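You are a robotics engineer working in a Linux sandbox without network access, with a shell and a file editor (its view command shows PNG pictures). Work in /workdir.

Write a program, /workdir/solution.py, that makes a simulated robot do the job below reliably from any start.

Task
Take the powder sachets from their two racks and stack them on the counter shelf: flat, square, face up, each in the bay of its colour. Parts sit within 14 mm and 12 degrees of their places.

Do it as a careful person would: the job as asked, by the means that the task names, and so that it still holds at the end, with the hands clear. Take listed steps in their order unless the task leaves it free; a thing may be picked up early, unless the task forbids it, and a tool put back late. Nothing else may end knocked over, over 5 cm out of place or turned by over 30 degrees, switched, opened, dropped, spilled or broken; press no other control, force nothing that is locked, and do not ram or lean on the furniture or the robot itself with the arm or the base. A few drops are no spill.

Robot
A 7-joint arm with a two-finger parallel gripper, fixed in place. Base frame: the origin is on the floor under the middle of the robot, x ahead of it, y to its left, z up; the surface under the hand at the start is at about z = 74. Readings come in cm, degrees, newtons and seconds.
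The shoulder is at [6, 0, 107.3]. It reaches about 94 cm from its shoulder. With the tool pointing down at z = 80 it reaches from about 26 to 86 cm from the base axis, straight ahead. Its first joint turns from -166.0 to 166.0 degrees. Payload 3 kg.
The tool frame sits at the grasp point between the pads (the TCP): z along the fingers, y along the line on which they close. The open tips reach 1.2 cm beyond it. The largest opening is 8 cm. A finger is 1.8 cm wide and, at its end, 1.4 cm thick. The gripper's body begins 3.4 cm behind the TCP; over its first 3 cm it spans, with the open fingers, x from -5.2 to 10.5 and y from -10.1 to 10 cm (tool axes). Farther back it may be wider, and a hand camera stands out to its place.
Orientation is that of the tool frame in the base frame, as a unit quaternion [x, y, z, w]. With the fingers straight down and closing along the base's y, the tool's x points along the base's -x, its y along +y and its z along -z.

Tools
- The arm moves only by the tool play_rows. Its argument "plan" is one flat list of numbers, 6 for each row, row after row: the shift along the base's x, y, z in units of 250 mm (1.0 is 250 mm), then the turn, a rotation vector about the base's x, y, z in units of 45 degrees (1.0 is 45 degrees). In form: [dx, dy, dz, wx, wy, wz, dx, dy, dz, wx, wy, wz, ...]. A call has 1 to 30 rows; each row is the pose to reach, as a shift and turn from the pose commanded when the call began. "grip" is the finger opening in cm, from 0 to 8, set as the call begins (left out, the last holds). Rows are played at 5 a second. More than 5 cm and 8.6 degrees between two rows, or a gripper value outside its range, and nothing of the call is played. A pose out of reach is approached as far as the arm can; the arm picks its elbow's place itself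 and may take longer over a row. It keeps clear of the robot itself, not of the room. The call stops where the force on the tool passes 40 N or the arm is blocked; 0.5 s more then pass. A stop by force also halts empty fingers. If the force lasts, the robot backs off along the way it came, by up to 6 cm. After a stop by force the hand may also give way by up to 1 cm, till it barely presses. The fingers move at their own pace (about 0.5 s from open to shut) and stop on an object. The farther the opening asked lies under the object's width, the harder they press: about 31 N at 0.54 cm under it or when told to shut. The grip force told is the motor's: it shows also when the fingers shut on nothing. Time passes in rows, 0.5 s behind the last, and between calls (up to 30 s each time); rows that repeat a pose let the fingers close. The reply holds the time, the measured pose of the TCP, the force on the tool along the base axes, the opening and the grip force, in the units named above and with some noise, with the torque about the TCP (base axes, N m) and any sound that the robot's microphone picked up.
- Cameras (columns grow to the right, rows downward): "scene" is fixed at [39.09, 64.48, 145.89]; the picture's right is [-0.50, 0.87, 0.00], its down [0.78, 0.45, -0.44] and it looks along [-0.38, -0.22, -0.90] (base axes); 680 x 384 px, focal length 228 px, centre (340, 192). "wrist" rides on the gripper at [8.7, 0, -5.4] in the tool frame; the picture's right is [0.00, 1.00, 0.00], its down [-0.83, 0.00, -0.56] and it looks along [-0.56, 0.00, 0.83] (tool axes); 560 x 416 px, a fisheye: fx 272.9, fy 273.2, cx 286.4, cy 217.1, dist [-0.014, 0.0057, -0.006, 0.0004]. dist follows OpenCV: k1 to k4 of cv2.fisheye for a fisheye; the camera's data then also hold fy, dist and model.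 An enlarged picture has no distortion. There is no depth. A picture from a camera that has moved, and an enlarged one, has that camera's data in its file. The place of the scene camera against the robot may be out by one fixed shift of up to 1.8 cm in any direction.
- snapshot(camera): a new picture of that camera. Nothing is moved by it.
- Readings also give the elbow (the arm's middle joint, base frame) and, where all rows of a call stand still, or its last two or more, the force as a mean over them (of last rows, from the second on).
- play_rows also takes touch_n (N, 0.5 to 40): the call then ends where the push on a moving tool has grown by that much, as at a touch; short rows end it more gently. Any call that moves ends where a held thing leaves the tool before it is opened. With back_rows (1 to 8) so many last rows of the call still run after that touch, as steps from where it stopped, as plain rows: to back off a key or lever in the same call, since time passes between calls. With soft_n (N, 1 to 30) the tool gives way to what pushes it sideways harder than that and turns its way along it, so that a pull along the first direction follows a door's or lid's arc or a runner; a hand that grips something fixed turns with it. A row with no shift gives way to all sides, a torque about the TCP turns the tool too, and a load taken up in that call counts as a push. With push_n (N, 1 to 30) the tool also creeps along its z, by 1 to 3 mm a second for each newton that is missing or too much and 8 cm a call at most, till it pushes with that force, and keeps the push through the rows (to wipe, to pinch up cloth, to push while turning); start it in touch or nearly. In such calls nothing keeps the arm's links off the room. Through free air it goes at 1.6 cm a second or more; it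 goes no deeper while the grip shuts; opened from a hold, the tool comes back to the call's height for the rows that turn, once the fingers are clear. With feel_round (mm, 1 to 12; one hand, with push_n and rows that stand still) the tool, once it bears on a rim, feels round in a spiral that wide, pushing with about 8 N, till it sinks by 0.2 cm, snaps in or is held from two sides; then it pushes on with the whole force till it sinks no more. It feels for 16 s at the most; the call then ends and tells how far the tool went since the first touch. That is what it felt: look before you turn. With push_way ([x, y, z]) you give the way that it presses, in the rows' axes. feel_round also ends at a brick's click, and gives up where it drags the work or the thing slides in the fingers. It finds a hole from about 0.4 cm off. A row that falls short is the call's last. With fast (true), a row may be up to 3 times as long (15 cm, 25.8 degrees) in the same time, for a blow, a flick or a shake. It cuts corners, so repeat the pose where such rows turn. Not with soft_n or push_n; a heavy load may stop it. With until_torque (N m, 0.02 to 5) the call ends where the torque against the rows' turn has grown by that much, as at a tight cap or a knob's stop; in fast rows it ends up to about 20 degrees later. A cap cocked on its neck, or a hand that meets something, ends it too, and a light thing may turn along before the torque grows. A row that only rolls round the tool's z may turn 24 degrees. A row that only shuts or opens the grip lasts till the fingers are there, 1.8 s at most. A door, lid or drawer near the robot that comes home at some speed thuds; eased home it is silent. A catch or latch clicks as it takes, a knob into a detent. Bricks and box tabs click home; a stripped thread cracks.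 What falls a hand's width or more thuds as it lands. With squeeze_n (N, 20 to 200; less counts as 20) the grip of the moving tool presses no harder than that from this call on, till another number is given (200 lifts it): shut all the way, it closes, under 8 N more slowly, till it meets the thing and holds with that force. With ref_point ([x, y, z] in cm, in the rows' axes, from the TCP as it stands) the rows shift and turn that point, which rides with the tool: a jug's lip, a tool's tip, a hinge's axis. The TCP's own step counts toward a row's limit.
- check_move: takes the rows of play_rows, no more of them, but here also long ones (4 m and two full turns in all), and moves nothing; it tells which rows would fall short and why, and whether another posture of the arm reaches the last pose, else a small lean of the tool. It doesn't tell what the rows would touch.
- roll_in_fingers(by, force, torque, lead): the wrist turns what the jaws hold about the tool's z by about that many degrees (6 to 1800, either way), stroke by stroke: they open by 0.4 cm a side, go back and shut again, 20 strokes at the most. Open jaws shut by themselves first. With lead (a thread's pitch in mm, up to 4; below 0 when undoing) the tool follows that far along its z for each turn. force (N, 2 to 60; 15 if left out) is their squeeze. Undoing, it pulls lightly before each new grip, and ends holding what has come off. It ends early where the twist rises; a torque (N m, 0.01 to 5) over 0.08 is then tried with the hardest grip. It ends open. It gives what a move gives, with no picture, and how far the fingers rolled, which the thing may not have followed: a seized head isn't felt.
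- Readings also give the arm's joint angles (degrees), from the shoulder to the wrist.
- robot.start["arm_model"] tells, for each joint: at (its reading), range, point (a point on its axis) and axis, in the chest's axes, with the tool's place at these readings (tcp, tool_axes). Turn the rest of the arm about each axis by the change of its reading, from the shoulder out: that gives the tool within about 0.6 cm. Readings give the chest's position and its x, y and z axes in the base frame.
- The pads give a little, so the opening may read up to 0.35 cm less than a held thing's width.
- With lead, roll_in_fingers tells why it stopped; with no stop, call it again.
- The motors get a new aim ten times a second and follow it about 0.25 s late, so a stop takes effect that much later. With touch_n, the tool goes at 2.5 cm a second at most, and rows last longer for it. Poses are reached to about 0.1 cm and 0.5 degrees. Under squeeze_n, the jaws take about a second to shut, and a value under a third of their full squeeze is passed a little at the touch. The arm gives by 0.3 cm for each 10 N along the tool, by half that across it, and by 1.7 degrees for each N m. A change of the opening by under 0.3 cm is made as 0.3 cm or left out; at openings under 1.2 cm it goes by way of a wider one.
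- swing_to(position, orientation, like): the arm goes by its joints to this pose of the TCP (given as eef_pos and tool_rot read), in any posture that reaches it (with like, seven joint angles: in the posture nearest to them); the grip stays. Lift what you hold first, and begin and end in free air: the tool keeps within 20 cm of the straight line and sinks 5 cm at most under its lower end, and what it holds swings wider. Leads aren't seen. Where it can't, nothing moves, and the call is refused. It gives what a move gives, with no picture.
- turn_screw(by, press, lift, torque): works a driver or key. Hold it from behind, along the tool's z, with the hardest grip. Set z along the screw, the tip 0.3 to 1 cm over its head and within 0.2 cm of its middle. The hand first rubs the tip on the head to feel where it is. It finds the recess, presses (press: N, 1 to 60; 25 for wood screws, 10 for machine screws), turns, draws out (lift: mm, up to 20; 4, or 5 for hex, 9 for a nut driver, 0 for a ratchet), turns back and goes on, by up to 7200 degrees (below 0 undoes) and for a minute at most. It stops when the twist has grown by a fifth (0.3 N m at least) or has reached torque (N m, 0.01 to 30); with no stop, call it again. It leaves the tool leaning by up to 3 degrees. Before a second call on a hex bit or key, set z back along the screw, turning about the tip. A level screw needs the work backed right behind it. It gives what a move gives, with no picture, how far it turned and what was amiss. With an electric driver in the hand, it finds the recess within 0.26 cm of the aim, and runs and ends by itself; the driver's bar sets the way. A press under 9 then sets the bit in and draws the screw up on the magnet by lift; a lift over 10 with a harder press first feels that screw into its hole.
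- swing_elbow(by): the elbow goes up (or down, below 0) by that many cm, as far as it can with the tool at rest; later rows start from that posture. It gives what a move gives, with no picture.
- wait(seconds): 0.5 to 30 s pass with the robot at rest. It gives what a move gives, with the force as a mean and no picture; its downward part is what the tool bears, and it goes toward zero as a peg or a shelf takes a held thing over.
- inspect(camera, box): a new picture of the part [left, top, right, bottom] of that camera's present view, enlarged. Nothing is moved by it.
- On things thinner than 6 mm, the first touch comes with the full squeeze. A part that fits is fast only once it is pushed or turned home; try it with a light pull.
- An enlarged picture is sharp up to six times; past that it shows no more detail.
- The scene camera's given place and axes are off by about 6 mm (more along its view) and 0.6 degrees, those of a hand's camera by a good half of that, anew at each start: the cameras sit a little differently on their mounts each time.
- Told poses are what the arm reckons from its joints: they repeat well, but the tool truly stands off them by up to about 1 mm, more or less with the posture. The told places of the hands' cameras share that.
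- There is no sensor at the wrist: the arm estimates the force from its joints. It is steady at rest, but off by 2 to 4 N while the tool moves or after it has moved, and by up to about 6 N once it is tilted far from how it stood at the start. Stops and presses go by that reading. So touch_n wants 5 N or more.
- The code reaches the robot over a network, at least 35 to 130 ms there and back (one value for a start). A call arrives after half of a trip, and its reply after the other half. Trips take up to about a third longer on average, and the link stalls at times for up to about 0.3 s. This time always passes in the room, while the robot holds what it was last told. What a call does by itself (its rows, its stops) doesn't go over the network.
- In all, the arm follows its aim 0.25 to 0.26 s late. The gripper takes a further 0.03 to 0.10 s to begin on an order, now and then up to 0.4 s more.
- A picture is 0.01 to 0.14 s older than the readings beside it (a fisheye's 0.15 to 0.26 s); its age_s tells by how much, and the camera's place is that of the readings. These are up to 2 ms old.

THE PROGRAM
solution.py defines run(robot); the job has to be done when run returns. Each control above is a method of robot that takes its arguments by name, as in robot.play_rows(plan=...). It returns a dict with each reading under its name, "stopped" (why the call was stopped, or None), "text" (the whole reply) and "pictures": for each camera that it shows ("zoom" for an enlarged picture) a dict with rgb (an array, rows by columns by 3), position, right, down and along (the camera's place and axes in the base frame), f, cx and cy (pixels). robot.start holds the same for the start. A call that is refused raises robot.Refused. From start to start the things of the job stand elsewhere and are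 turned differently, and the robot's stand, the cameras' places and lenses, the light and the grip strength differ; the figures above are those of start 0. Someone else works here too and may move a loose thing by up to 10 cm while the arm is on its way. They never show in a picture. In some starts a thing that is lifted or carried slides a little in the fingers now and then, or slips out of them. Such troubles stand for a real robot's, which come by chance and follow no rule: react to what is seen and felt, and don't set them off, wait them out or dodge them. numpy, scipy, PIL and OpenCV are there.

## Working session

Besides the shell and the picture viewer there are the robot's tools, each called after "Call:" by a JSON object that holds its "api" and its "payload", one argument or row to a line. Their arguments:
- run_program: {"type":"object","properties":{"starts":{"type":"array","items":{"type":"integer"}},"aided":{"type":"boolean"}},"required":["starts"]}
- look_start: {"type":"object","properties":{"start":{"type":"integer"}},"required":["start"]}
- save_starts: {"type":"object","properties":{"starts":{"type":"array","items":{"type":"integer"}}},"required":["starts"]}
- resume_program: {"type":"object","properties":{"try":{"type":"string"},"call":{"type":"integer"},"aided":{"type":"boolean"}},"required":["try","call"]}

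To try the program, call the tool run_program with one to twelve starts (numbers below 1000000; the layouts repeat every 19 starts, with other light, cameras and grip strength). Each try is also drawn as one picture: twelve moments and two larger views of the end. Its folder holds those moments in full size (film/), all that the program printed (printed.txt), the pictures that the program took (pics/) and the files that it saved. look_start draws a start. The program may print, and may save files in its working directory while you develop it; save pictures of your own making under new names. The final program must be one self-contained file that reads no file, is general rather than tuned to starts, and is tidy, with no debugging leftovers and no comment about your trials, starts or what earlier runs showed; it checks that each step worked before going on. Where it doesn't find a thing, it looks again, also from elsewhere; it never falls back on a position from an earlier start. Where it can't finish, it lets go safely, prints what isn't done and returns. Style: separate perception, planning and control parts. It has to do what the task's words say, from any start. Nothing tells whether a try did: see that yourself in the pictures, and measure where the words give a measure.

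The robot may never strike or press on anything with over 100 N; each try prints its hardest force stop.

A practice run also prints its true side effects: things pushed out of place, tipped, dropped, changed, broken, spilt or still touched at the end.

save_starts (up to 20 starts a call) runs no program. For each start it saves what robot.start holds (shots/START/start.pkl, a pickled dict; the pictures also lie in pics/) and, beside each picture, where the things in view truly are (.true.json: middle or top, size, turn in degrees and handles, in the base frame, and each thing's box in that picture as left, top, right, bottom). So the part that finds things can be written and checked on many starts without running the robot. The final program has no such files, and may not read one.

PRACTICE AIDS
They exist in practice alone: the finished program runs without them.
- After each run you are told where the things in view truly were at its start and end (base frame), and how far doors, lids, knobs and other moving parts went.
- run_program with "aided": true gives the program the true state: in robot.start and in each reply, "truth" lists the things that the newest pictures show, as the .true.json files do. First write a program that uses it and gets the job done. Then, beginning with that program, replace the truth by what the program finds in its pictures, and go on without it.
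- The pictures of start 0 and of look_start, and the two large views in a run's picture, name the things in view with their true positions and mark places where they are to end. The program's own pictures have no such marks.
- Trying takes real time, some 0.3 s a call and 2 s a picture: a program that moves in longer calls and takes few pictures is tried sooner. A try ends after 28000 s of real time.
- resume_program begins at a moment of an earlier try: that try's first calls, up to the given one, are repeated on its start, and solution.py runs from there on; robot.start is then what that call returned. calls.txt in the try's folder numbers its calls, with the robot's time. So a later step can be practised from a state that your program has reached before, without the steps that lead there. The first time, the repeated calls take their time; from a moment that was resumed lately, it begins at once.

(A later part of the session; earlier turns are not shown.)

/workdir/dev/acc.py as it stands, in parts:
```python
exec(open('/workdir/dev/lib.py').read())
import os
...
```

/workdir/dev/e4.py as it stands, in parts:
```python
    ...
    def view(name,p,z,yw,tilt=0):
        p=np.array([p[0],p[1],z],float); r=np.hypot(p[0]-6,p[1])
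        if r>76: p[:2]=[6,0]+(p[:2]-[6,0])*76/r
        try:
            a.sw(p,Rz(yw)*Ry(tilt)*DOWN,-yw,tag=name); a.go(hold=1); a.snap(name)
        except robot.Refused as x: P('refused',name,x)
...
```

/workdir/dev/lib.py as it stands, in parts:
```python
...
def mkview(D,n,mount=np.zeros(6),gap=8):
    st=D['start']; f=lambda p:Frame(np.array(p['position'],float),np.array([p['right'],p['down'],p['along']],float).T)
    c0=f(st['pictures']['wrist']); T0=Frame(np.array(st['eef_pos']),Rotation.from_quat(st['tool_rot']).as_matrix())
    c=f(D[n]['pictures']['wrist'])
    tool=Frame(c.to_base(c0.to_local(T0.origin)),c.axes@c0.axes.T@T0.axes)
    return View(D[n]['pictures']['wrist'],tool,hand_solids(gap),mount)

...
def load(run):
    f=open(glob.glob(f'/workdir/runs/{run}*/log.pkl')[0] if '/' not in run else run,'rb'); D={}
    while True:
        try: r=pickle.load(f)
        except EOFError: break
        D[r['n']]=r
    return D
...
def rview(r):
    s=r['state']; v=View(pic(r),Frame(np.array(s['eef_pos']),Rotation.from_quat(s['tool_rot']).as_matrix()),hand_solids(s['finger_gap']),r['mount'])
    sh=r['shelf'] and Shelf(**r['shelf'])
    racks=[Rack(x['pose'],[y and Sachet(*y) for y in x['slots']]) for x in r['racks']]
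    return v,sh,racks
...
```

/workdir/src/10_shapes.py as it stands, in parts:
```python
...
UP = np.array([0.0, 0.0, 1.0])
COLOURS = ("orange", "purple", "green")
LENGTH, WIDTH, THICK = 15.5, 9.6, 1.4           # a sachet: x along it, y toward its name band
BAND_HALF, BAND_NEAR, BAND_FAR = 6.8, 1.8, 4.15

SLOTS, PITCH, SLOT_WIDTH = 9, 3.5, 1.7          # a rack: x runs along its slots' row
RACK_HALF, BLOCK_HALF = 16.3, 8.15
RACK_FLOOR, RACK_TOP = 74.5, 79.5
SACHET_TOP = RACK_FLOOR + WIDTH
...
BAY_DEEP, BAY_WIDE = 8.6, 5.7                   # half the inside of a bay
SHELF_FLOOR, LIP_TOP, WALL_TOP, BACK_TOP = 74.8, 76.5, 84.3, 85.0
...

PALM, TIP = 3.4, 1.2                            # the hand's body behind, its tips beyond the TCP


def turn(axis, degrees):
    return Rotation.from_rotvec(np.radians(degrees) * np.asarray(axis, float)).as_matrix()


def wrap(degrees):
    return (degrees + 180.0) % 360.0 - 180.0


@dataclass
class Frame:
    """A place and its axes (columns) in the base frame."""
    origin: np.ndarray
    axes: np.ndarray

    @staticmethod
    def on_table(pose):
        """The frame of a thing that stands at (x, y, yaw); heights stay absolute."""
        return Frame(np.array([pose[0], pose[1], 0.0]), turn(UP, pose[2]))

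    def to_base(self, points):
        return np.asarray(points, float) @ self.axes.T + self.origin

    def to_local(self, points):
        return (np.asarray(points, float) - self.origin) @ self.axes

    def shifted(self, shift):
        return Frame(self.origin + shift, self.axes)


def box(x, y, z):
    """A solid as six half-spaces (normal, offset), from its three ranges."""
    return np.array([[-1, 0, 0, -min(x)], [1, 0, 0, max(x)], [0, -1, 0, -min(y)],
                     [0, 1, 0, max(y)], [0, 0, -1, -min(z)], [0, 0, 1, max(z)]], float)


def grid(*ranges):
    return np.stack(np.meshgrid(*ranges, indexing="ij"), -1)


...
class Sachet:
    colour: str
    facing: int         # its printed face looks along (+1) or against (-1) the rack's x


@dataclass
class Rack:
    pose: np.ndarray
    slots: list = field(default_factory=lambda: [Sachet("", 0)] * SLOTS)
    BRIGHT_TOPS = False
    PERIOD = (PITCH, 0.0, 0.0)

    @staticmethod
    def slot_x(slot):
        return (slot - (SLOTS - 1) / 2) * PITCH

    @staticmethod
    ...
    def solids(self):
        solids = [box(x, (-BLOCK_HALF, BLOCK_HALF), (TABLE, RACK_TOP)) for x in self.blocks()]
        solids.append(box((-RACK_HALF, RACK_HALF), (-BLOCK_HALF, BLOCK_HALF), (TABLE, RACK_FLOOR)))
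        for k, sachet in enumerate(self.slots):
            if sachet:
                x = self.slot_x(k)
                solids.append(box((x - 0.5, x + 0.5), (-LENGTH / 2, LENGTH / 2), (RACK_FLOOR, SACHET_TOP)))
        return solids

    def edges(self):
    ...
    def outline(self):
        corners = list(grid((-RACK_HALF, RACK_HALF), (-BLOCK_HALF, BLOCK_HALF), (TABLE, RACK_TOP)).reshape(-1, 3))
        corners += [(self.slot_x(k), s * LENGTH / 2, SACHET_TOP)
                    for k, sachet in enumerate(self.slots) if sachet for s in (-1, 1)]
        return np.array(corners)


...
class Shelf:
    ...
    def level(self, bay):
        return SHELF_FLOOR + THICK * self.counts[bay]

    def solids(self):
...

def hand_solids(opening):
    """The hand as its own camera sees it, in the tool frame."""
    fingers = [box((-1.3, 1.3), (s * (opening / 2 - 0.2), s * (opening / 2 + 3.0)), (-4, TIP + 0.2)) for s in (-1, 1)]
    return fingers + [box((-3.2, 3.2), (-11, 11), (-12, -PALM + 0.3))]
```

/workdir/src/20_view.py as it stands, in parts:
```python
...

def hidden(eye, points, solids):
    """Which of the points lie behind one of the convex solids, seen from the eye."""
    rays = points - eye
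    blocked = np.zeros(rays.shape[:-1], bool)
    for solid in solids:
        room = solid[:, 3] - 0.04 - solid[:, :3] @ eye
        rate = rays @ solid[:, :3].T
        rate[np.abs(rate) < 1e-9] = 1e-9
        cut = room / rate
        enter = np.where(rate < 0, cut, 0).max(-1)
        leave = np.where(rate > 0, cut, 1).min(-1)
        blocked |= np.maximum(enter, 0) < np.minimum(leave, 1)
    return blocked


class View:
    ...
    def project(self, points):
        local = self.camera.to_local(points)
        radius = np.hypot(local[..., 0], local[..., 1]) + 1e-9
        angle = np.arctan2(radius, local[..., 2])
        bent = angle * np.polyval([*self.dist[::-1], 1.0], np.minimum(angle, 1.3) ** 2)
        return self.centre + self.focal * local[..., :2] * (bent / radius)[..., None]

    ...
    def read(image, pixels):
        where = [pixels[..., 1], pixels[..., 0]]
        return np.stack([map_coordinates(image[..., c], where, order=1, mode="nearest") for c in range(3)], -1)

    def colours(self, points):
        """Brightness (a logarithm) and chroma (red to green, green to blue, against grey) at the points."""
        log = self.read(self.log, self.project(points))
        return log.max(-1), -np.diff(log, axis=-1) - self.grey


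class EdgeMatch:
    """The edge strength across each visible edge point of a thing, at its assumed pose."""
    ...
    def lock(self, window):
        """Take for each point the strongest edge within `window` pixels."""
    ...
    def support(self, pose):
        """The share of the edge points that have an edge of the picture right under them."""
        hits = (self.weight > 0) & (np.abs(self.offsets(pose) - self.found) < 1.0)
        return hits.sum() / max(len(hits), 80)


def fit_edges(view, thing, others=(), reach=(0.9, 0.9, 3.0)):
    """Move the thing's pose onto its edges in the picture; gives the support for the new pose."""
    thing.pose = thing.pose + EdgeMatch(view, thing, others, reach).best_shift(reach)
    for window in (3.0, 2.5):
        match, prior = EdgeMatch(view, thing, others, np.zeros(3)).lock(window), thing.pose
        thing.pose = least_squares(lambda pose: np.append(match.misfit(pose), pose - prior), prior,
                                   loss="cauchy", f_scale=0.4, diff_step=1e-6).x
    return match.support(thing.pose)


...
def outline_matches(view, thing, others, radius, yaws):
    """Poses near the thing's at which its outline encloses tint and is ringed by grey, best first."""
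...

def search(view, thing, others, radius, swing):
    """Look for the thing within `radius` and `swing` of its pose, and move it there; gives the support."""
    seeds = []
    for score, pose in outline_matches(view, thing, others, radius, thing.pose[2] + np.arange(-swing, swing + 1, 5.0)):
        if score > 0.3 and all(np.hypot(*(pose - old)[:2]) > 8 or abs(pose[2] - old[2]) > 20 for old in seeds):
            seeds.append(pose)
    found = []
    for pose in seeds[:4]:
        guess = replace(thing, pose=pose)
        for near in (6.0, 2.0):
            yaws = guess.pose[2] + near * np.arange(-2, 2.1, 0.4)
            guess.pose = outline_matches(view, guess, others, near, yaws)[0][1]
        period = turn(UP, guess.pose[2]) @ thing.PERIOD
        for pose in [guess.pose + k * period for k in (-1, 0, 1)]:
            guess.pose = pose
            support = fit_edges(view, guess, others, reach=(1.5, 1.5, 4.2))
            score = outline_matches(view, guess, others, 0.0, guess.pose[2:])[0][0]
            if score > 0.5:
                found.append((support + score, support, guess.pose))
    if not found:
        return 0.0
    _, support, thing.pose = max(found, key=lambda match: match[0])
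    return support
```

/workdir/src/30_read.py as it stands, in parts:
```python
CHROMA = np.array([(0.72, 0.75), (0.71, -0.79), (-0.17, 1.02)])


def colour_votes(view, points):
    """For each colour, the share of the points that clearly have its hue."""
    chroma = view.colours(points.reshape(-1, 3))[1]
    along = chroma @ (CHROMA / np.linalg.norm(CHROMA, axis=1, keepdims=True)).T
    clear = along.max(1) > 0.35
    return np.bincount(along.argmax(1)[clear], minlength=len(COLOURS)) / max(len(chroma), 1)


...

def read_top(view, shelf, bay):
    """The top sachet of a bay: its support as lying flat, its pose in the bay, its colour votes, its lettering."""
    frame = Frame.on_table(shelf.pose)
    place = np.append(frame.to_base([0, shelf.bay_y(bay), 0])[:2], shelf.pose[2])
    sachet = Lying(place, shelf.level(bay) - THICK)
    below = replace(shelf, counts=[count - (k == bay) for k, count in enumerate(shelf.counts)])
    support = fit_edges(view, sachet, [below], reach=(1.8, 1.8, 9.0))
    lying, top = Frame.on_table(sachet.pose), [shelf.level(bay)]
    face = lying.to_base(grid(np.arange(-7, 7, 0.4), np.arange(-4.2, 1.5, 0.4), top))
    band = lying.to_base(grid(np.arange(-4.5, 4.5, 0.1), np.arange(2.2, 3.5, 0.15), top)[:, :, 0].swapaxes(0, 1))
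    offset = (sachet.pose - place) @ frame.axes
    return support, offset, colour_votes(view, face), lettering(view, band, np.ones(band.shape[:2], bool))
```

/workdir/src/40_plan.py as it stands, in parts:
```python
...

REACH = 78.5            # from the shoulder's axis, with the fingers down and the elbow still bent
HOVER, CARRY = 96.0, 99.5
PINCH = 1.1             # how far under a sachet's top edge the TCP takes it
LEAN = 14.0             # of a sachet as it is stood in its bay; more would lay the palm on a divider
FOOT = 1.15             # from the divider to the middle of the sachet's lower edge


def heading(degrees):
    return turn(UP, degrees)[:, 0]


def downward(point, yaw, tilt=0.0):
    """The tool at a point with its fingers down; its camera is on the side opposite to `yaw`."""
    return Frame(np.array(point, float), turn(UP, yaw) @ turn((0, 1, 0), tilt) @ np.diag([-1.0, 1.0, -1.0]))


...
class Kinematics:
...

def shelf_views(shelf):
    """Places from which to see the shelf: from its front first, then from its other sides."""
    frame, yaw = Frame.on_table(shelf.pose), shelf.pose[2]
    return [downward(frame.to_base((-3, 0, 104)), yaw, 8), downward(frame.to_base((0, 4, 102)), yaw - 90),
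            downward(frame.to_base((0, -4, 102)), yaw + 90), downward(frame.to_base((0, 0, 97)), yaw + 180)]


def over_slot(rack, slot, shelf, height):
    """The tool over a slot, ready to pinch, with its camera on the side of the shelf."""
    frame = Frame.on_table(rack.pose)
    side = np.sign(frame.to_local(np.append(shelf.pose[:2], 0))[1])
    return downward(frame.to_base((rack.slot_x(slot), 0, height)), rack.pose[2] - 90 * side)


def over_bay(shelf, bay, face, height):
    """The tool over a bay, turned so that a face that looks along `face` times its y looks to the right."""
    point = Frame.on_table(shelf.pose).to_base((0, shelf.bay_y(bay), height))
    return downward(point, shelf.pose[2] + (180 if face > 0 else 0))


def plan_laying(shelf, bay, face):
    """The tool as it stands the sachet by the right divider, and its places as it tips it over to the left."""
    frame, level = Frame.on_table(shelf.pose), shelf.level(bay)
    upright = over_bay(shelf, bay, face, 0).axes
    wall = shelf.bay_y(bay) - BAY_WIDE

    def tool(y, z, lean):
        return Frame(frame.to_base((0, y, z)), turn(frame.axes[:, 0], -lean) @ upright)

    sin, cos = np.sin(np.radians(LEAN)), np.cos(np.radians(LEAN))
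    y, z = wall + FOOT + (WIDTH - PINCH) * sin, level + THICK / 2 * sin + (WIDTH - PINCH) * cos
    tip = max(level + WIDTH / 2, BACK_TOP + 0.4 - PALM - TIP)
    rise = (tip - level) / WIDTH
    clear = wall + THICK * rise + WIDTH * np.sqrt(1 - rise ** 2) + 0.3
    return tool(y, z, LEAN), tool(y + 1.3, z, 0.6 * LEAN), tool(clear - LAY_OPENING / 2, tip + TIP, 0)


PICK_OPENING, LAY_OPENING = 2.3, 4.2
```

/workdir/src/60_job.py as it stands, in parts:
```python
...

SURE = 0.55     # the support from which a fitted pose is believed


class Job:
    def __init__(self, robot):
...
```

View /tmp/a.png

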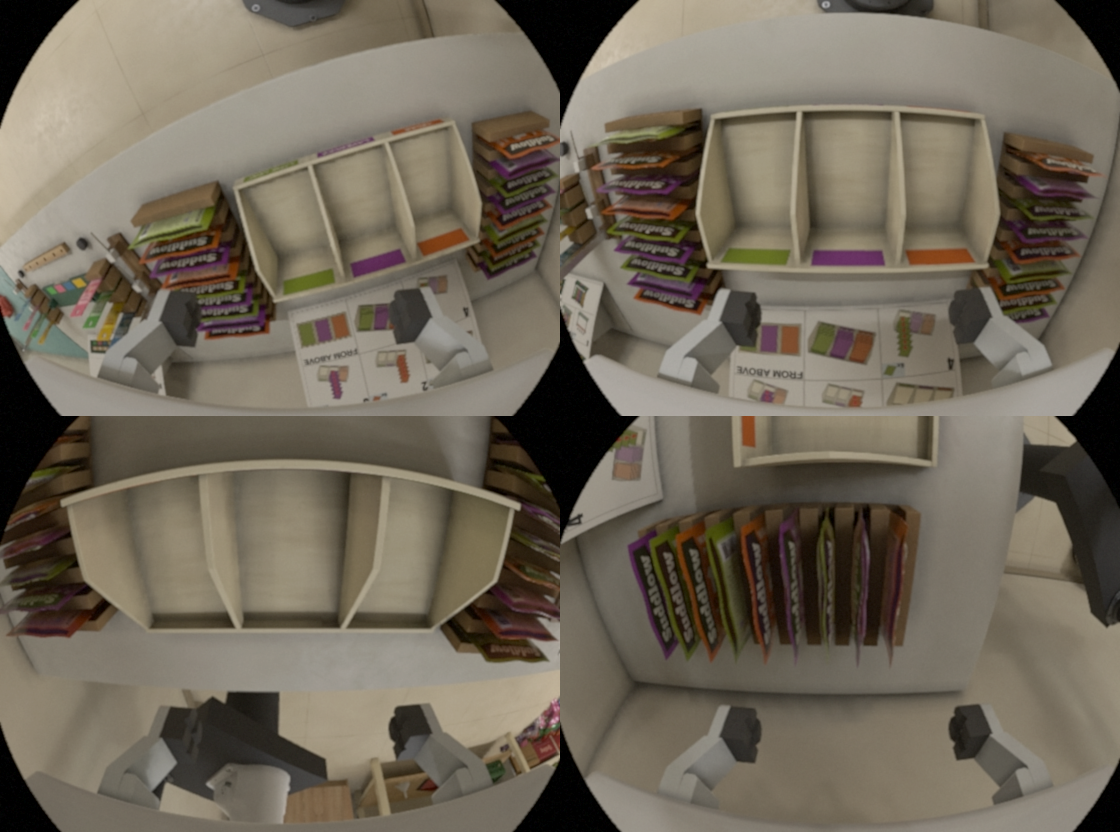

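```bash
cd /workdir && cp -r src /tmp/src_v1 && python3 - <<'EOF'
import re
p='src/10_shapes.py'; s=open(p).read()
a=s.index('@dataclass\nclass Lying:'); b=s.index('def hand_solids')
s=s[:a]+s[b:]
s=s.replace('''BAND_HALF, BAND_NEAR, BAND_FAR = 6.8, 1.8, 4.15
''','''BAND_HALF, BAND_NEAR, BAND_FAR = 6.8, 1.8, 4.15
LAYER = 1.45                                    # what each sachet adds to a stack
''')
s=s.replace("return SHELF_FLOOR + THICK * self.counts[bay]","return SHELF_FLOOR + LAYER * self.counts[bay]")
s=s.replace('''    facing: int         # its printed face looks along (+1) or against (-1) the rack's x


@dataclass
class Rack:
    pose: np.ndarray
    slots: list = field(default_factory=lambda: [Sachet("", 0)] * SLOTS)
    BRIGHT_TOPS = False
''','''    facing: int         # its printed face looks along (+1) or against (-1) the rack's x


UNREAD = Sachet("unread", 0)


@dataclass
class Rack:
    pose: np.ndarray    # x, y, yaw
    side: int           # left (+1) or right (-1) of the shelf
    slots: list = field(default_factory=lambda: [UNREAD] * SLOTS)
    drawn: float = 0.0  # how far the robot has drawn it in
    BRIGHT_TOPS = False
''')
s=s.replace('''    @staticmethod
    def slot_x(slot):''','''    def __str__(self):
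        return f"the {'left' if self.side > 0 else 'right'} rack"

    def filled(self):
        return [slot for slot, sachet in enumerate(self.slots) if sachet]

    @staticmethod
    def slot_x(slot):''')
s=s.replace('''        for k, sachet in enumerate(self.slots):
            if sachet:
                x = self.slot_x(k)
                solids.append(box((x - 0.5, x + 0.5), (-LENGTH / 2, LENGTH / 2), (RACK_FLOOR, SACHET_TOP)))
        return solids
''','''        for x in map(self.slot_x, self.filled()):
            solids.append(box((x - 0.5, x + 0.5), (-LENGTH / 2, LENGTH / 2), (RACK_FLOOR, SACHET_TOP)))
        return solids
''')
s=s.replace('''        corners += [(self.slot_x(k), s * LENGTH / 2, SACHET_TOP)
                    for k, sachet in enumerate(self.slots) if sachet for s in (-1, 1)]
''','''        corners += [(self.slot_x(k), s * LENGTH / 2, SACHET_TOP) for k in self.filled() for s in (-1, 1)]
''')
s=s.replace('''    @staticmethod
    def bay_y(bay):''','''    def __str__(self):
        return "the shelf"

    @staticmethod
    def bay_y(bay):''')
s=s.replace('''PALM, TIP = 3.4, 1.2                            # the hand's body behind, its tips beyond the TCP
''','''PALM, TIP = 3.4, 1.2                            # the hand's body behind, its tips beyond the TCP
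FINGER_HALF = 0.9
PINCH = 1.1                                     # how far under a sachet's top edge the TCP takes it
''')
open(p,'w').write(s)

p='src/30_read.py'; s=open(p).read()
s=s[:s.index('def read_top')]
s=s.replace('''CHROMA = np.array([(0.72, 0.75), (0.71, -0.79), (-0.17, 1.02)])
''','''HUES = np.array([(0.693, 0.721), (0.668, -0.744), (-0.164, 0.986)])     # of COLOURS, as directions of chroma
''').replace("chroma @ (CHROMA / np.linalg.norm(CHROMA, axis=1, keepdims=True)).T","chroma @ HUES.T")
s+='''def slot_filled(view, rack, slot):
    """Whether a slot, seen from above, shows the print and folds of a sachet rather than bare wood."""
    frame = Frame.on_table(rack.pose)
    side = np.sign(frame.to_local(view.camera.origin)[1])
    strip = grid(rack.slot_x(slot) + np.arange(-0.7, 0.71, 0.1), side * np.arange(-2.5, 6.5, 0.1), [SACHET_TOP - 2])
    log = view.read(view.log, view.project(frame.to_base(strip[:, :, 0])))
    detail = np.sqrt(np.mean((log - uniform_filter1d(log, 31, axis=1)) ** 2, axis=(1, 2)))
    return detail.max() + np.sqrt(np.diff(log, axis=-1).var(1).sum(-1)).max() > 0.23


def held_offset(view):
    """How far the held sachet's middle is from the TCP along the tool's x, by its lower corner against the counter."""
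    offsets, across = np.arange(-2.0, 2.5, 0.05), np.linspace(-2.0, 2.0, 81)
    points = view.tool.to_base(grid(LENGTH / 2 + offsets, across, [WIDTH - PINCH])[:, :, 0])
    chroma = view.colours(points)[1]
    left, right = chroma[:, :6].mean(1, keepdims=True), chroma[:, -6:].mean(1, keepdims=True)
    ground = left + (right - left) * np.linspace(0, 1, len(across))[:, None]
    ridge = np.linalg.norm(chroma - ground, axis=-1)[:, np.abs(across) < 1].max(1)
    offset = offsets[np.argmin(uniform_filter1d(ridge, 3) > 0.08)]
    return offset if 0.5 < abs(offset) < 1.95 else 0.0


def match_band(view, shelf, bay, level):
    """How well, and at which pose in the bay, the colourless name band of a sachet lying on `level` fits."""
    cell, slack = 0.1, 30
    xs, ys = (cell * np.arange(-half - slack, half + slack + 1) for half in np.rint([LENGTH, WIDTH] / np.array(2 * cell)))
    x, y = np.meshgrid(np.abs(xs[slack:-slack]), ys[slack:-slack], indexing="ij")
    band = (x < BAND_HALF) & (y > BAND_NEAR) & (y < BAND_FAR)
    ring = (x < BAND_HALF + 0.6) & (y > BAND_NEAR - 0.5) & (y < BAND_FAR + 0.4) & ~band
    weight = np.where(x > BAND_HALF - 0.6, 3.0, 1.0)
    pattern = weight * ring / weight[ring].sum() - weight * band / weight[band].sum()
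    points = grid(xs, ys, [level + 0.75 * THICK])[:, :, 0]
    hue, found = HUES[COLOURS.index(shelf.colours[bay])], []
    for yaw in np.arange(-15, 15.1, 1.5):
        in_bay = Frame.on_table((0, shelf.bay_y(bay), yaw)).to_base(points)
        tint = np.clip(4 * view.colours(Frame.on_table(shelf.pose).to_base(in_bay))[1] @ hue - 0.8, 0, 1)
        score = cv2.matchTemplate(np.float32(tint), np.float32(pattern), cv2.TM_CCORR)
        shift = cell * (np.array(np.unravel_index(score.argmax(), score.shape)) - slack)
        found.append((score.max(), np.append(turn(UP, yaw)[:2, :2] @ shift, yaw)))
    return max(found, key=lambda match: match[0])


def read_top(view, shelf, bay):
    """The pose in its bay of the top sachet, or None unless it has the bay's colour and lies flat and face up."""
    level = shelf.level(bay) - LAYER
    score, pose = match_band(view, shelf, bay, level)
    raised = match_band(view, shelf, bay, level + 2 * LAYER)[0]
    return pose if score > max(0.55, raised) else None


'''
open(p,'w').write(s)

p='src/40_plan.py'; s=open(p).read()
s=s[:s.index('def shelf_views')]
a=s.index('REACH = 78.5'); b=s.index('def heading')
s=s[:a]+'''REACH = 78.5                    # from the shoulder's axis, with the fingers down and the elbow still bent
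HOVER, CARRY = 96.0, 99.5       # heights of the empty and of the laden tool on its way
PICK_OPENING, LAY_OPENING = 2.3, 4.2
LEAN = 14.0                     # of a sachet as it is stood in its bay; more would lay the palm on a divider
FOOT, HEEL = 1.15, 0.85         # from the divider to the middle of its lower edge: as stood, and once let go


'''+s[b:]
s+='''def shelf_views(shelf):
    """Places from which to see the shelf: from its front first, then from its other sides."""
    frame, yaw = Frame.on_table(shelf.pose), shelf.pose[2]
    return [downward(frame.to_base((-3, 0, 104)), yaw, 8), downward(frame.to_base((0, 4, 102)), yaw - 90),
            downward(frame.to_base((0, -4, 102)), yaw + 90), downward(frame.to_base((0, 0, 97)), yaw + 180)]


def rack_views(shelf, side):
    """Places from which to see what stands beside the shelf."""
    frame, yaw = Frame.on_table(shelf.pose), shelf.pose[2]
    return [downward(frame.to_base((x, side * y, z)), yaw + 90 * side)
            for x, y, z in ((0, 28, 101), (-6, 24, 104), (4, 32, 104))]


def over_slot(rack, slot, height):
    """The tool over a slot, ready to pinch, with its camera on the side of the shelf."""
    return downward(Frame.on_table(rack.pose).to_base((rack.slot_x(slot), 0, height)), rack.pose[2] + 90 * rack.side)


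def over_bay(shelf, bay, face, height):
    """The tool over a bay, turned so that a face that looks along `face` times its y looks to the right."""
    point = Frame.on_table(shelf.pose).to_base((0, shelf.bay_y(bay), height))
    return downward(point, shelf.pose[2] + (180 if face > 0 else 0))


class Laying:
    """Places of the tool that stand a sachet by a bay's right divider and let it sink over to the left."""

    def __init__(self, shelf, bay, face, offset):
        above = over_bay(shelf, bay, face, 0)
        self.upright, self.level = above.axes, shelf.level(bay)
        self.bay = Frame(above.to_base((-offset, 0, 0)), turn(UP, shelf.pose[2]))

    def standing(self, lift=0.0):
        """The tool with the leaning sachet's lower edge `lift` above the stack; the higher, the wider of the divider."""
        sin, cos = np.sin(np.radians(LEAN)), np.cos(np.radians(LEAN))
        y = FOOT - BAY_WIDE + (WIDTH - PINCH) * sin + np.clip(0.2 * (lift - 0.5), 0, 0.6)
        z = self.level + THICK / 2 * sin + (WIDTH - PINCH) * cos + lift
        return Frame(self.bay.to_base((0, y, z)), turn(self.bay.axes[:, 0], -LEAN) @ self.upright)

    def propping(self, slope, opening):
        """The upright tool as its left finger bears the sachet's top edge, as low as the palm may go."""
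        span = WIDTH - THICK
        pad = HEEL - BAY_WIDE + span * np.cos(np.radians(slope)) + THICK / 2
        tip = max(self.level + span * np.sin(np.radians(slope)), BACK_TOP + 0.4 - PALM - TIP)
        return Frame(self.bay.to_base((0, pad - opening / 2, tip + TIP)), self.upright)

    def released(self):
        """The tool once its finger has left the sachet."""
        return self.propping(30, LAY_OPENING).shifted(0.5 * (self.bay.axes[:, 1] + UP))


def plan_nudge(shelf, bay):
    """The tool before the front edge of a bay's top sachet, and where it has pushed that edge home."""
    tip = max(shelf.level(bay) - LAYER + 0.3, LIP_TOP + 0.3)
    home = Frame.on_table(shelf.pose).to_base((-LENGTH / 2 - FINGER_HALF, shelf.bay_y(bay), tip + TIP))
    return [downward(home - way * heading(shelf.pose[2]), shelf.pose[2]) for way in (4.0, 0.0)]


'''
open(p,'w').write(s)

p='dev/lib.py'; s=open(p).read()
s=s.replace("racks=[Rack(x['pose'],[y and Sachet(*y) for y in x['slots']]) for x in r['racks']]","racks=[Rack(x['pose'],1-2*i,[y and Sachet(*y) for y in x['slots']]) for i,x in enumerate(r['racks'])]")
open(p,'w').write(s)
EOF
cat > /tmp/t1.py <<'EOF'
exec(open('/workdir/dev/lib.py').read())
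R=[];H_=[]
for run in ('009_start0','009_start2','009_start5','009_start7','009_start1','009_start3'):
    D=load(run)
    for n,r in D.items():
        if 'wrist' not in r['pictures'] or len(r['racks'])<2 or n<40: continue
        v,sh,racks=rview(r)
        if r['state']['finger_gap']<1.5:
            if abs(Frame.on_table(sh.pose).to_local(v.tool.origin)[1])<14: H_.append(held_offset(v))
            continue
        for rack in racks:
            loc=Frame.on_table(rack.pose).to_local(v.tool.origin)
            if abs(loc[1])>2 or abs(loc[0])>22: continue
            others=[sh]+[x for x in racks if x is not rack]
            s0=fit_edges(v,rack,others,(1.5,1.5,3)); per=turn(UP,rack.pose[2])@rack.PERIOD
            S=[];O=[]
            t=time.time()
            for k in range(-3,4):
                g=replace(rack,pose=rack.pose+k*per)
                S.append(EdgeMatch(v,g,others,np.zeros(3)).lock(2.5).support(g.pose)); O.append(outline_matches(v,g,others,0.0,g.pose[2:])[0][0])
            S=np.array(S);O=np.array(O); f=lambda A:A[3]-np.delete(A,3).max()
            R.append((int(run[9:]),n,len(rack.filled()),loc[0],s0,O[3],f(S),f(O),f(S+O)))
print(time.time()-t)
R=np.array(R); print(len(R)); print(np.percentile(R[:,4:],[0,5,25,50,90,100],axis=0)); print(R[np.argsort(R[:,-1])[:8]]); print(np.unique(H_,return_counts=True))
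EOF
python3 /tmp/t1.py
```

```text
0.19512152671813965
127
[[ 0.63  0.46 -0.03  0.06  0.2 ]
 [ 0.66  0.5   0.01  0.08  0.23]
 [ 0.73  0.56  0.07  0.17  0.31]
 [ 0.77  0.65  0.11  0.2   0.36]
 [ 0.85  0.78  0.18  0.25  0.45]
 [ 0.92  0.94  0.23  0.31  0.54]]
[[  2.    55.     8.     0.02   0.78   0.6    0.02   0.17   0.2 ]
 [  2.    74.     7.   -14.     0.66   0.46   0.01   0.06   0.21]
 [  1.    80.     7.   -13.98   0.78   0.48  -0.03   0.08   0.21]
 [  1.    61.     8.     0.01   0.84   0.59   0.02   0.17   0.21]
 [  5.    51.     9.     6.98   0.72   0.74   0.07   0.14   0.21]
 [  1.    42.     9.     7.     0.88   0.68   0.07   0.15   0.22]
 [  7.    55.     8.    -0.01   0.75   0.59   0.05   0.18   0.23]
 [  1.    99.     9.    14.01   0.77   0.67  -0.02   0.22   0.23]]
(array([0.]), array([108]))
```

```bash
cd /workdir && python3 - <<'EOF'
p='src/20_view.py'; s=open(p).read()
s=s[:s.index('def search(')]
s+='''def merit(view, thing, others):
    """How well both the thing's edges and its outline match the picture."""
    support = EdgeMatch(view, thing, others, np.zeros(3)).lock(2.5).support(thing.pose)
    return support + outline_matches(view, thing, others, 0.0, thing.pose[2:])[0][0]


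def lookalikes(thing, count):
    """The thing as it stands, then shifted by up to `count` of its slots or bays either way."""
    period = turn(UP, thing.pose[2]) @ thing.PERIOD
    return [replace(thing, pose=thing.pose + k * period) for k in sorted(range(-count, count + 1), key=abs)]


def search(view, thing, others, radius, swing):
    """Look for the thing within `radius` and `swing` of its pose, and move it there; gives the support."""
    seeds = []
    for score, pose in outline_matches(view, thing, others, radius, thing.pose[2] + np.arange(-swing, swing + 1, 5.0)):
        if score > 0.3 and all(np.hypot(*(pose - old)[:2]) > 8 or abs(pose[2] - old[2]) > 20 for old in seeds):
            seeds.append(pose)
    found = []
    for pose in seeds[:4]:
        rough = replace(thing, pose=pose)
        for near in (6.0, 2.0):
            yaws = rough.pose[2] + near * np.arange(-2, 2.1, 0.4)
            rough.pose = outline_matches(view, rough, others, near, yaws)[0][1]
        for guess in lookalikes(rough, 1):
            support = fit_edges(view, guess, others, reach=(1.5, 1.5, 4.2))
            score = merit(view, guess, others)
            if score - support > 0.5:
                found.append((score, support, guess.pose))
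    if not found:
        return 0.0
    _, support, thing.pose = max(found, key=lambda match: match[0])
    return support


def track(view, thing, others):
    """Bring the thing's pose up to date from the view; False if it isn't plain to see."""
    for wide in (False, True):
        guess = replace(thing)
        support = search(view, guess, others, 13, 35) if wide else fit_edges(view, guess, others)
        if support > SURE and np.argmax([merit(view, other, others) for other in lookalikes(guess, 3)]) == 0:
            thing.pose = guess.pose
            return True
    return False


'''
s=s.replace("def fit_edges(view, thing, others=(), reach=(0.9, 0.9, 3.0)):","def fit_edges(view, thing, others, reach=(1.5, 1.5, 3.0)):")
s=s.replace('''def hidden(eye''','''SURE = 0.55     # the support from which a fitted pose is believed


def hidden(eye''')
open(p,'w').write(s)
p='src/60_job.py'; s=open(p).read()
s=s.replace("SURE = 0.55     # the support from which a fitted pose is believed\n","")
open(p,'w').write(s)
EOF
cat > /tmp/t2.py <<'EOF'
exec(open('/workdir/dev/lib.py').read())
from multiprocessing import Pool
def one(run):
    rng=np.random.default_rng(int(run[9:])); R=[]
    D=load(run)
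    for n,r in D.items():
        if 'wrist' not in r['pictures'] or len(r['racks'])<2 or n<40: continue
        v,sh,racks=rview(r)
        for thing in racks+[sh]:
            loc=Frame.on_table(thing.pose).to_local(v.tool.origin)
            if thing is sh:
                if abs(loc[1])>15 or n%3: continue
            elif abs(loc[1])>2 or abs(loc[0])>22 or r['state']['finger_gap']<1.5: continue
            others=[x for x in racks+[sh] if x is not thing]
            ok0=track(v,thing,others); true=thing.pose.copy()
            a=rng.uniform(0,6.28); d=rng.uniform(2,10)
            g=replace(thing,pose=true+(d*np.cos(a),d*np.sin(a),rng.uniform(-15,15)*(rng.random()<.5)))
            t=time.time(); ok=track(v,g,others); e=g.pose-true
            R.append((int(run[9:]),n,thing is sh,ok0,ok,np.hypot(*e[:2]),abs(e[2]),time.time()-t))
    return R
R=np.array(sum(Pool(6).map(one,['009_start%d'%k for k in (0,1,2,3,5,7)]),[]))
for k in (0,1):
    A=R[R[:,2]==k]; print(k,len(A),'ok0',A[:,3].mean(),'ok',A[:,4].mean(),'t',A[:,7].mean()); B=A[A[:,4]==1]; print(B[np.argsort(-B[:,5])[:5]]); print(A[A[:,3]==0])
EOF
nproc; time python3 /tmp/t2.py
```

```text
2
0 127 ok0 1.0 ok 0.952755905511811 t 2.5063415380913443
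[[  7.    74.     0.     1.     1.     5.33   0.11   0.51]
 [  7.   274.     0.     1.     1.     4.49   0.02   0.59]
 [  1.   251.     0.     1.     1.     3.93   0.06   0.57]
 [  0.   201.     0.     1.     1.     3.14   0.19   0.56]
 [  2.   255.     0.     1.     1.     2.96   0.22   0.65]]
[]
1 73 ok0 1.0 ok 0.8082191780821918 t 3.755482311118139
[[  3.   339.     1.     1.     1.     0.07   0.28   3.05]
 [  0.   144.     1.     1.     1.     0.01   0.05   4.19]
 [  3.   111.     1.     1.     1.     0.     0.01   4.27]
 [  5.   339.     1.     1.     1.     0.     0.01   4.04]
 [  0.   288.     1.     1.     1.     0.     0.01   3.95]]
[]
real	2m7.790s
user	4m11.709s
sys	0m1.608s
```

```bash
cd /workdir && cat > /tmp/t3.py <<'EOF'
exec(open('/workdir/dev/lib.py').read())
from multiprocessing import Pool
def sup2(v,g,others):
    m=EdgeMatch(v,g,others,np.zeros(3)).lock(2.5)
    hits=(m.weight>0)&(np.abs(m.found)<1.0)
    s=m.slopes[:,:2]@turn(UP,g.pose[2])[:2,:2]; c=np.abs(s[:,1])>np.abs(s[:,0])
    return hits[c].mean(),hits[~c].mean()
def one(run):
    rng=np.random.default_rng(int(run[9:])); R=[]
    D=load(run)
    for n,r in D.items():
        if 'wrist' not in r['pictures'] or len(r['racks'])<2 or n<40: continue
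        v,sh,racks=rview(r)
        for thing in racks:
            loc=Frame.on_table(thing.pose).to_local(v.tool.origin)
            if abs(loc[1])>2 or abs(loc[0])>22 or r['state']['finger_gap']<1.5: continue
            others=[x for x in racks+[sh] if x is not thing]
            fit_edges(v,thing,others); true=thing.pose.copy(); A=turn(UP,true[2])
            o=(outline_matches(v,thing,others,11.0,true[2:])[0][1]-true)@A
            row=[int(run[9:]),n,o[0],o[1],*sup2(v,thing,others)]
            m0=merit(v,thing,others)
            for d in (-5,-3,3,5):
                g=replace(thing,pose=true+d*A[:,1]); s=fit_edges(v,g,others)
                if np.hypot(*(g.pose-true)[:2])<0.7: row+=[0,0,0]; continue
                row+=[s,sup2(v,g,others)[0],merit(v,g,others)-m0]
            R.append(row)
    return R
R=np.array(sum(Pool(2).map(one,['009_start%d'%k for k in (0,1,2,3,5,7)]),[]))
print(np.percentile(R[:,2:],[0,5,50,95,100],axis=0))
EOF
time python3 /tmp/t3.py
```

```text
[[-0.38 -0.7   0.37  0.57  0.42  0.   -1.05  0.4   0.   -1.09  0.4   0.04 -0.92  0.35  0.03 -1.17]
 [-0.06 -0.33  0.48  0.68  0.44  0.1  -0.93  0.47  0.13 -0.86  0.47  0.13 -0.88  0.42  0.09 -0.99]
 [ 0.    0.    0.7   0.81  0.54  0.27 -0.65  0.58  0.27 -0.52  0.57  0.29 -0.55  0.52  0.28 -0.76]
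 [ 0.09  0.71  0.92  0.89  0.67  0.53 -0.44  0.7   0.44 -0.16  0.72  0.44 -0.09  0.64  0.48 -0.36]
 [ 0.37  1.41  1.    0.91  0.71  0.69 -0.3   0.77  0.62 -0.11  0.81  0.6   0.01  0.72  1.   -0.2 ]]
real	0m28.985s
user	0m56.048s
sys	0m1.135s
```

```bash
cd /workdir && python3 - <<'EOF'
p='src/20_view.py'; s=open(p).read()
s=s[:s.index('def merit(')]
s+='''def best_fit(view, thing, others, poses):
    """Fit the thing's edges from each of the poses; gives the support and pose of the fit whose outline matches too."""
    found = [(0.0, 0.0, thing.pose)]
    for pose in poses:
        guess = replace(thing, pose=pose)
        support = fit_edges(view, guess, others)
        outline = outline_matches(view, guess, others, 0.0, guess.pose[2:])[0][0]
        if outline > 0.4:
            found.append((support + outline, support, guess.pose))
    return max(found, key=lambda match: match[0])[1:]


def search(view, thing, others, radius, swing):
    """Look for the thing within `radius` and `swing` of its pose; gives the support and the pose found."""
    seeds, poses = [], []
    for score, pose in outline_matches(view, thing, others, radius, thing.pose[2] + np.arange(-swing, swing + 1, 5.0)):
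        if score > 0.3 and all(np.hypot(*(pose - old)[:2]) > 8 or abs(pose[2] - old[2]) > 20 for old in seeds):
            seeds.append(pose)
    for pose in seeds[:4]:
        for near in (6.0, 2.0):
            yaws = pose[2] + near * np.arange(-2, 2.1, 0.4)
            pose = outline_matches(view, replace(thing, pose=pose), others, near, yaws)[0][1]
        poses += [pose + k * turn(UP, pose[2]) @ thing.PERIOD for k in (-1, 0, 1)]
    return best_fit(view, thing, others, poses)


def track(view, thing, others):
    """The pose of a thing that was seen before, or None if the view doesn't show it plainly."""
    outlined = outline_matches(view, thing, others, 11.0, thing.pose[2:])[0][1]
    support, pose = best_fit(view, thing, others, [thing.pose, outlined])
    if support < SURE or apart(pose, thing.pose):
        support, pose = search(view, thing, others, 13.0, 35.0)
    return pose if support > SURE else None


'''
s=s.replace('''def fit_edges(view, thing, others, reach=(1.5, 1.5, 3.0)):
    """Move the thing's pose onto its edges in the picture; gives the support for the new pose."""
''','''def fit_edges(view, thing, others):
    """Move the thing's pose onto its edges in the picture; gives the support for the new pose."""
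    reach = (1.5, 1.5, 4.2)
''')
open(p,'w').write(s)
p='src/10_shapes.py'; s=open(p).read()
s=s.replace('''@dataclass
class Frame:''','''def apart(pose, other, distance=1.5, angle=4.0):
    """Whether two poses on the table (x, y, yaw) differ by more than the distance or the angle."""
    return np.hypot(*(pose - other)[:2]) > distance or abs(wrap(pose[2] - other[2])) > angle


@dataclass
class Frame:''')
open(p,'w').write(s)
p='/tmp/t2.py'; s=open(p).read()
s=s.replace("ok0=track(v,thing,others); true=thing.pose.copy()","true=track(v,thing,others); ok0=true is not None and not apart(true,thing.pose,.6,1.5)\n            if not ok0: print(run,n,true,thing.pose); true=thing.pose")
s=s.replace("ok=track(v,g,others); e=g.pose-true","p=track(v,g,others); ok=p is not None; e=(p if ok else true)-true").replace("Pool(6)","Pool(2)")
open(p,'w').write(s)
EOF
time python3 /tmp/t2.py
```

```text
0 127 ok0 1.0 ok 0.9921259842519685 t 0.6870150472235492
[[  5.   330.     0.     1.     1.     0.08   0.37   0.98]
 [  7.   140.     0.     1.     1.     0.06   0.25   0.45]
 [  0.   336.     0.     1.     1.     0.04   0.22   0.79]
 [  0.    69.     0.     1.     1.     0.03   0.22   0.8 ]
 [  5.   281.     0.     1.     1.     0.02   0.14   0.83]]
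[]
1 73 ok0 1.0 ok 0.821917808219178 t 0.9914920395367766
[[  3.   339.     1.     1.     1.     0.07   0.28   0.98]
 [  3.   111.     1.     1.     1.     0.     0.01   1.05]
 [  0.   288.     1.     1.     1.     0.     0.01   0.96]
 [  2.   138.     1.     1.     1.     0.     0.01   1.03]
 [  2.   111.     1.     1.     1.     0.     0.     1.03]]
[]
real	1m39.783s
user	3m16.419s
sys	0m1.100s
```

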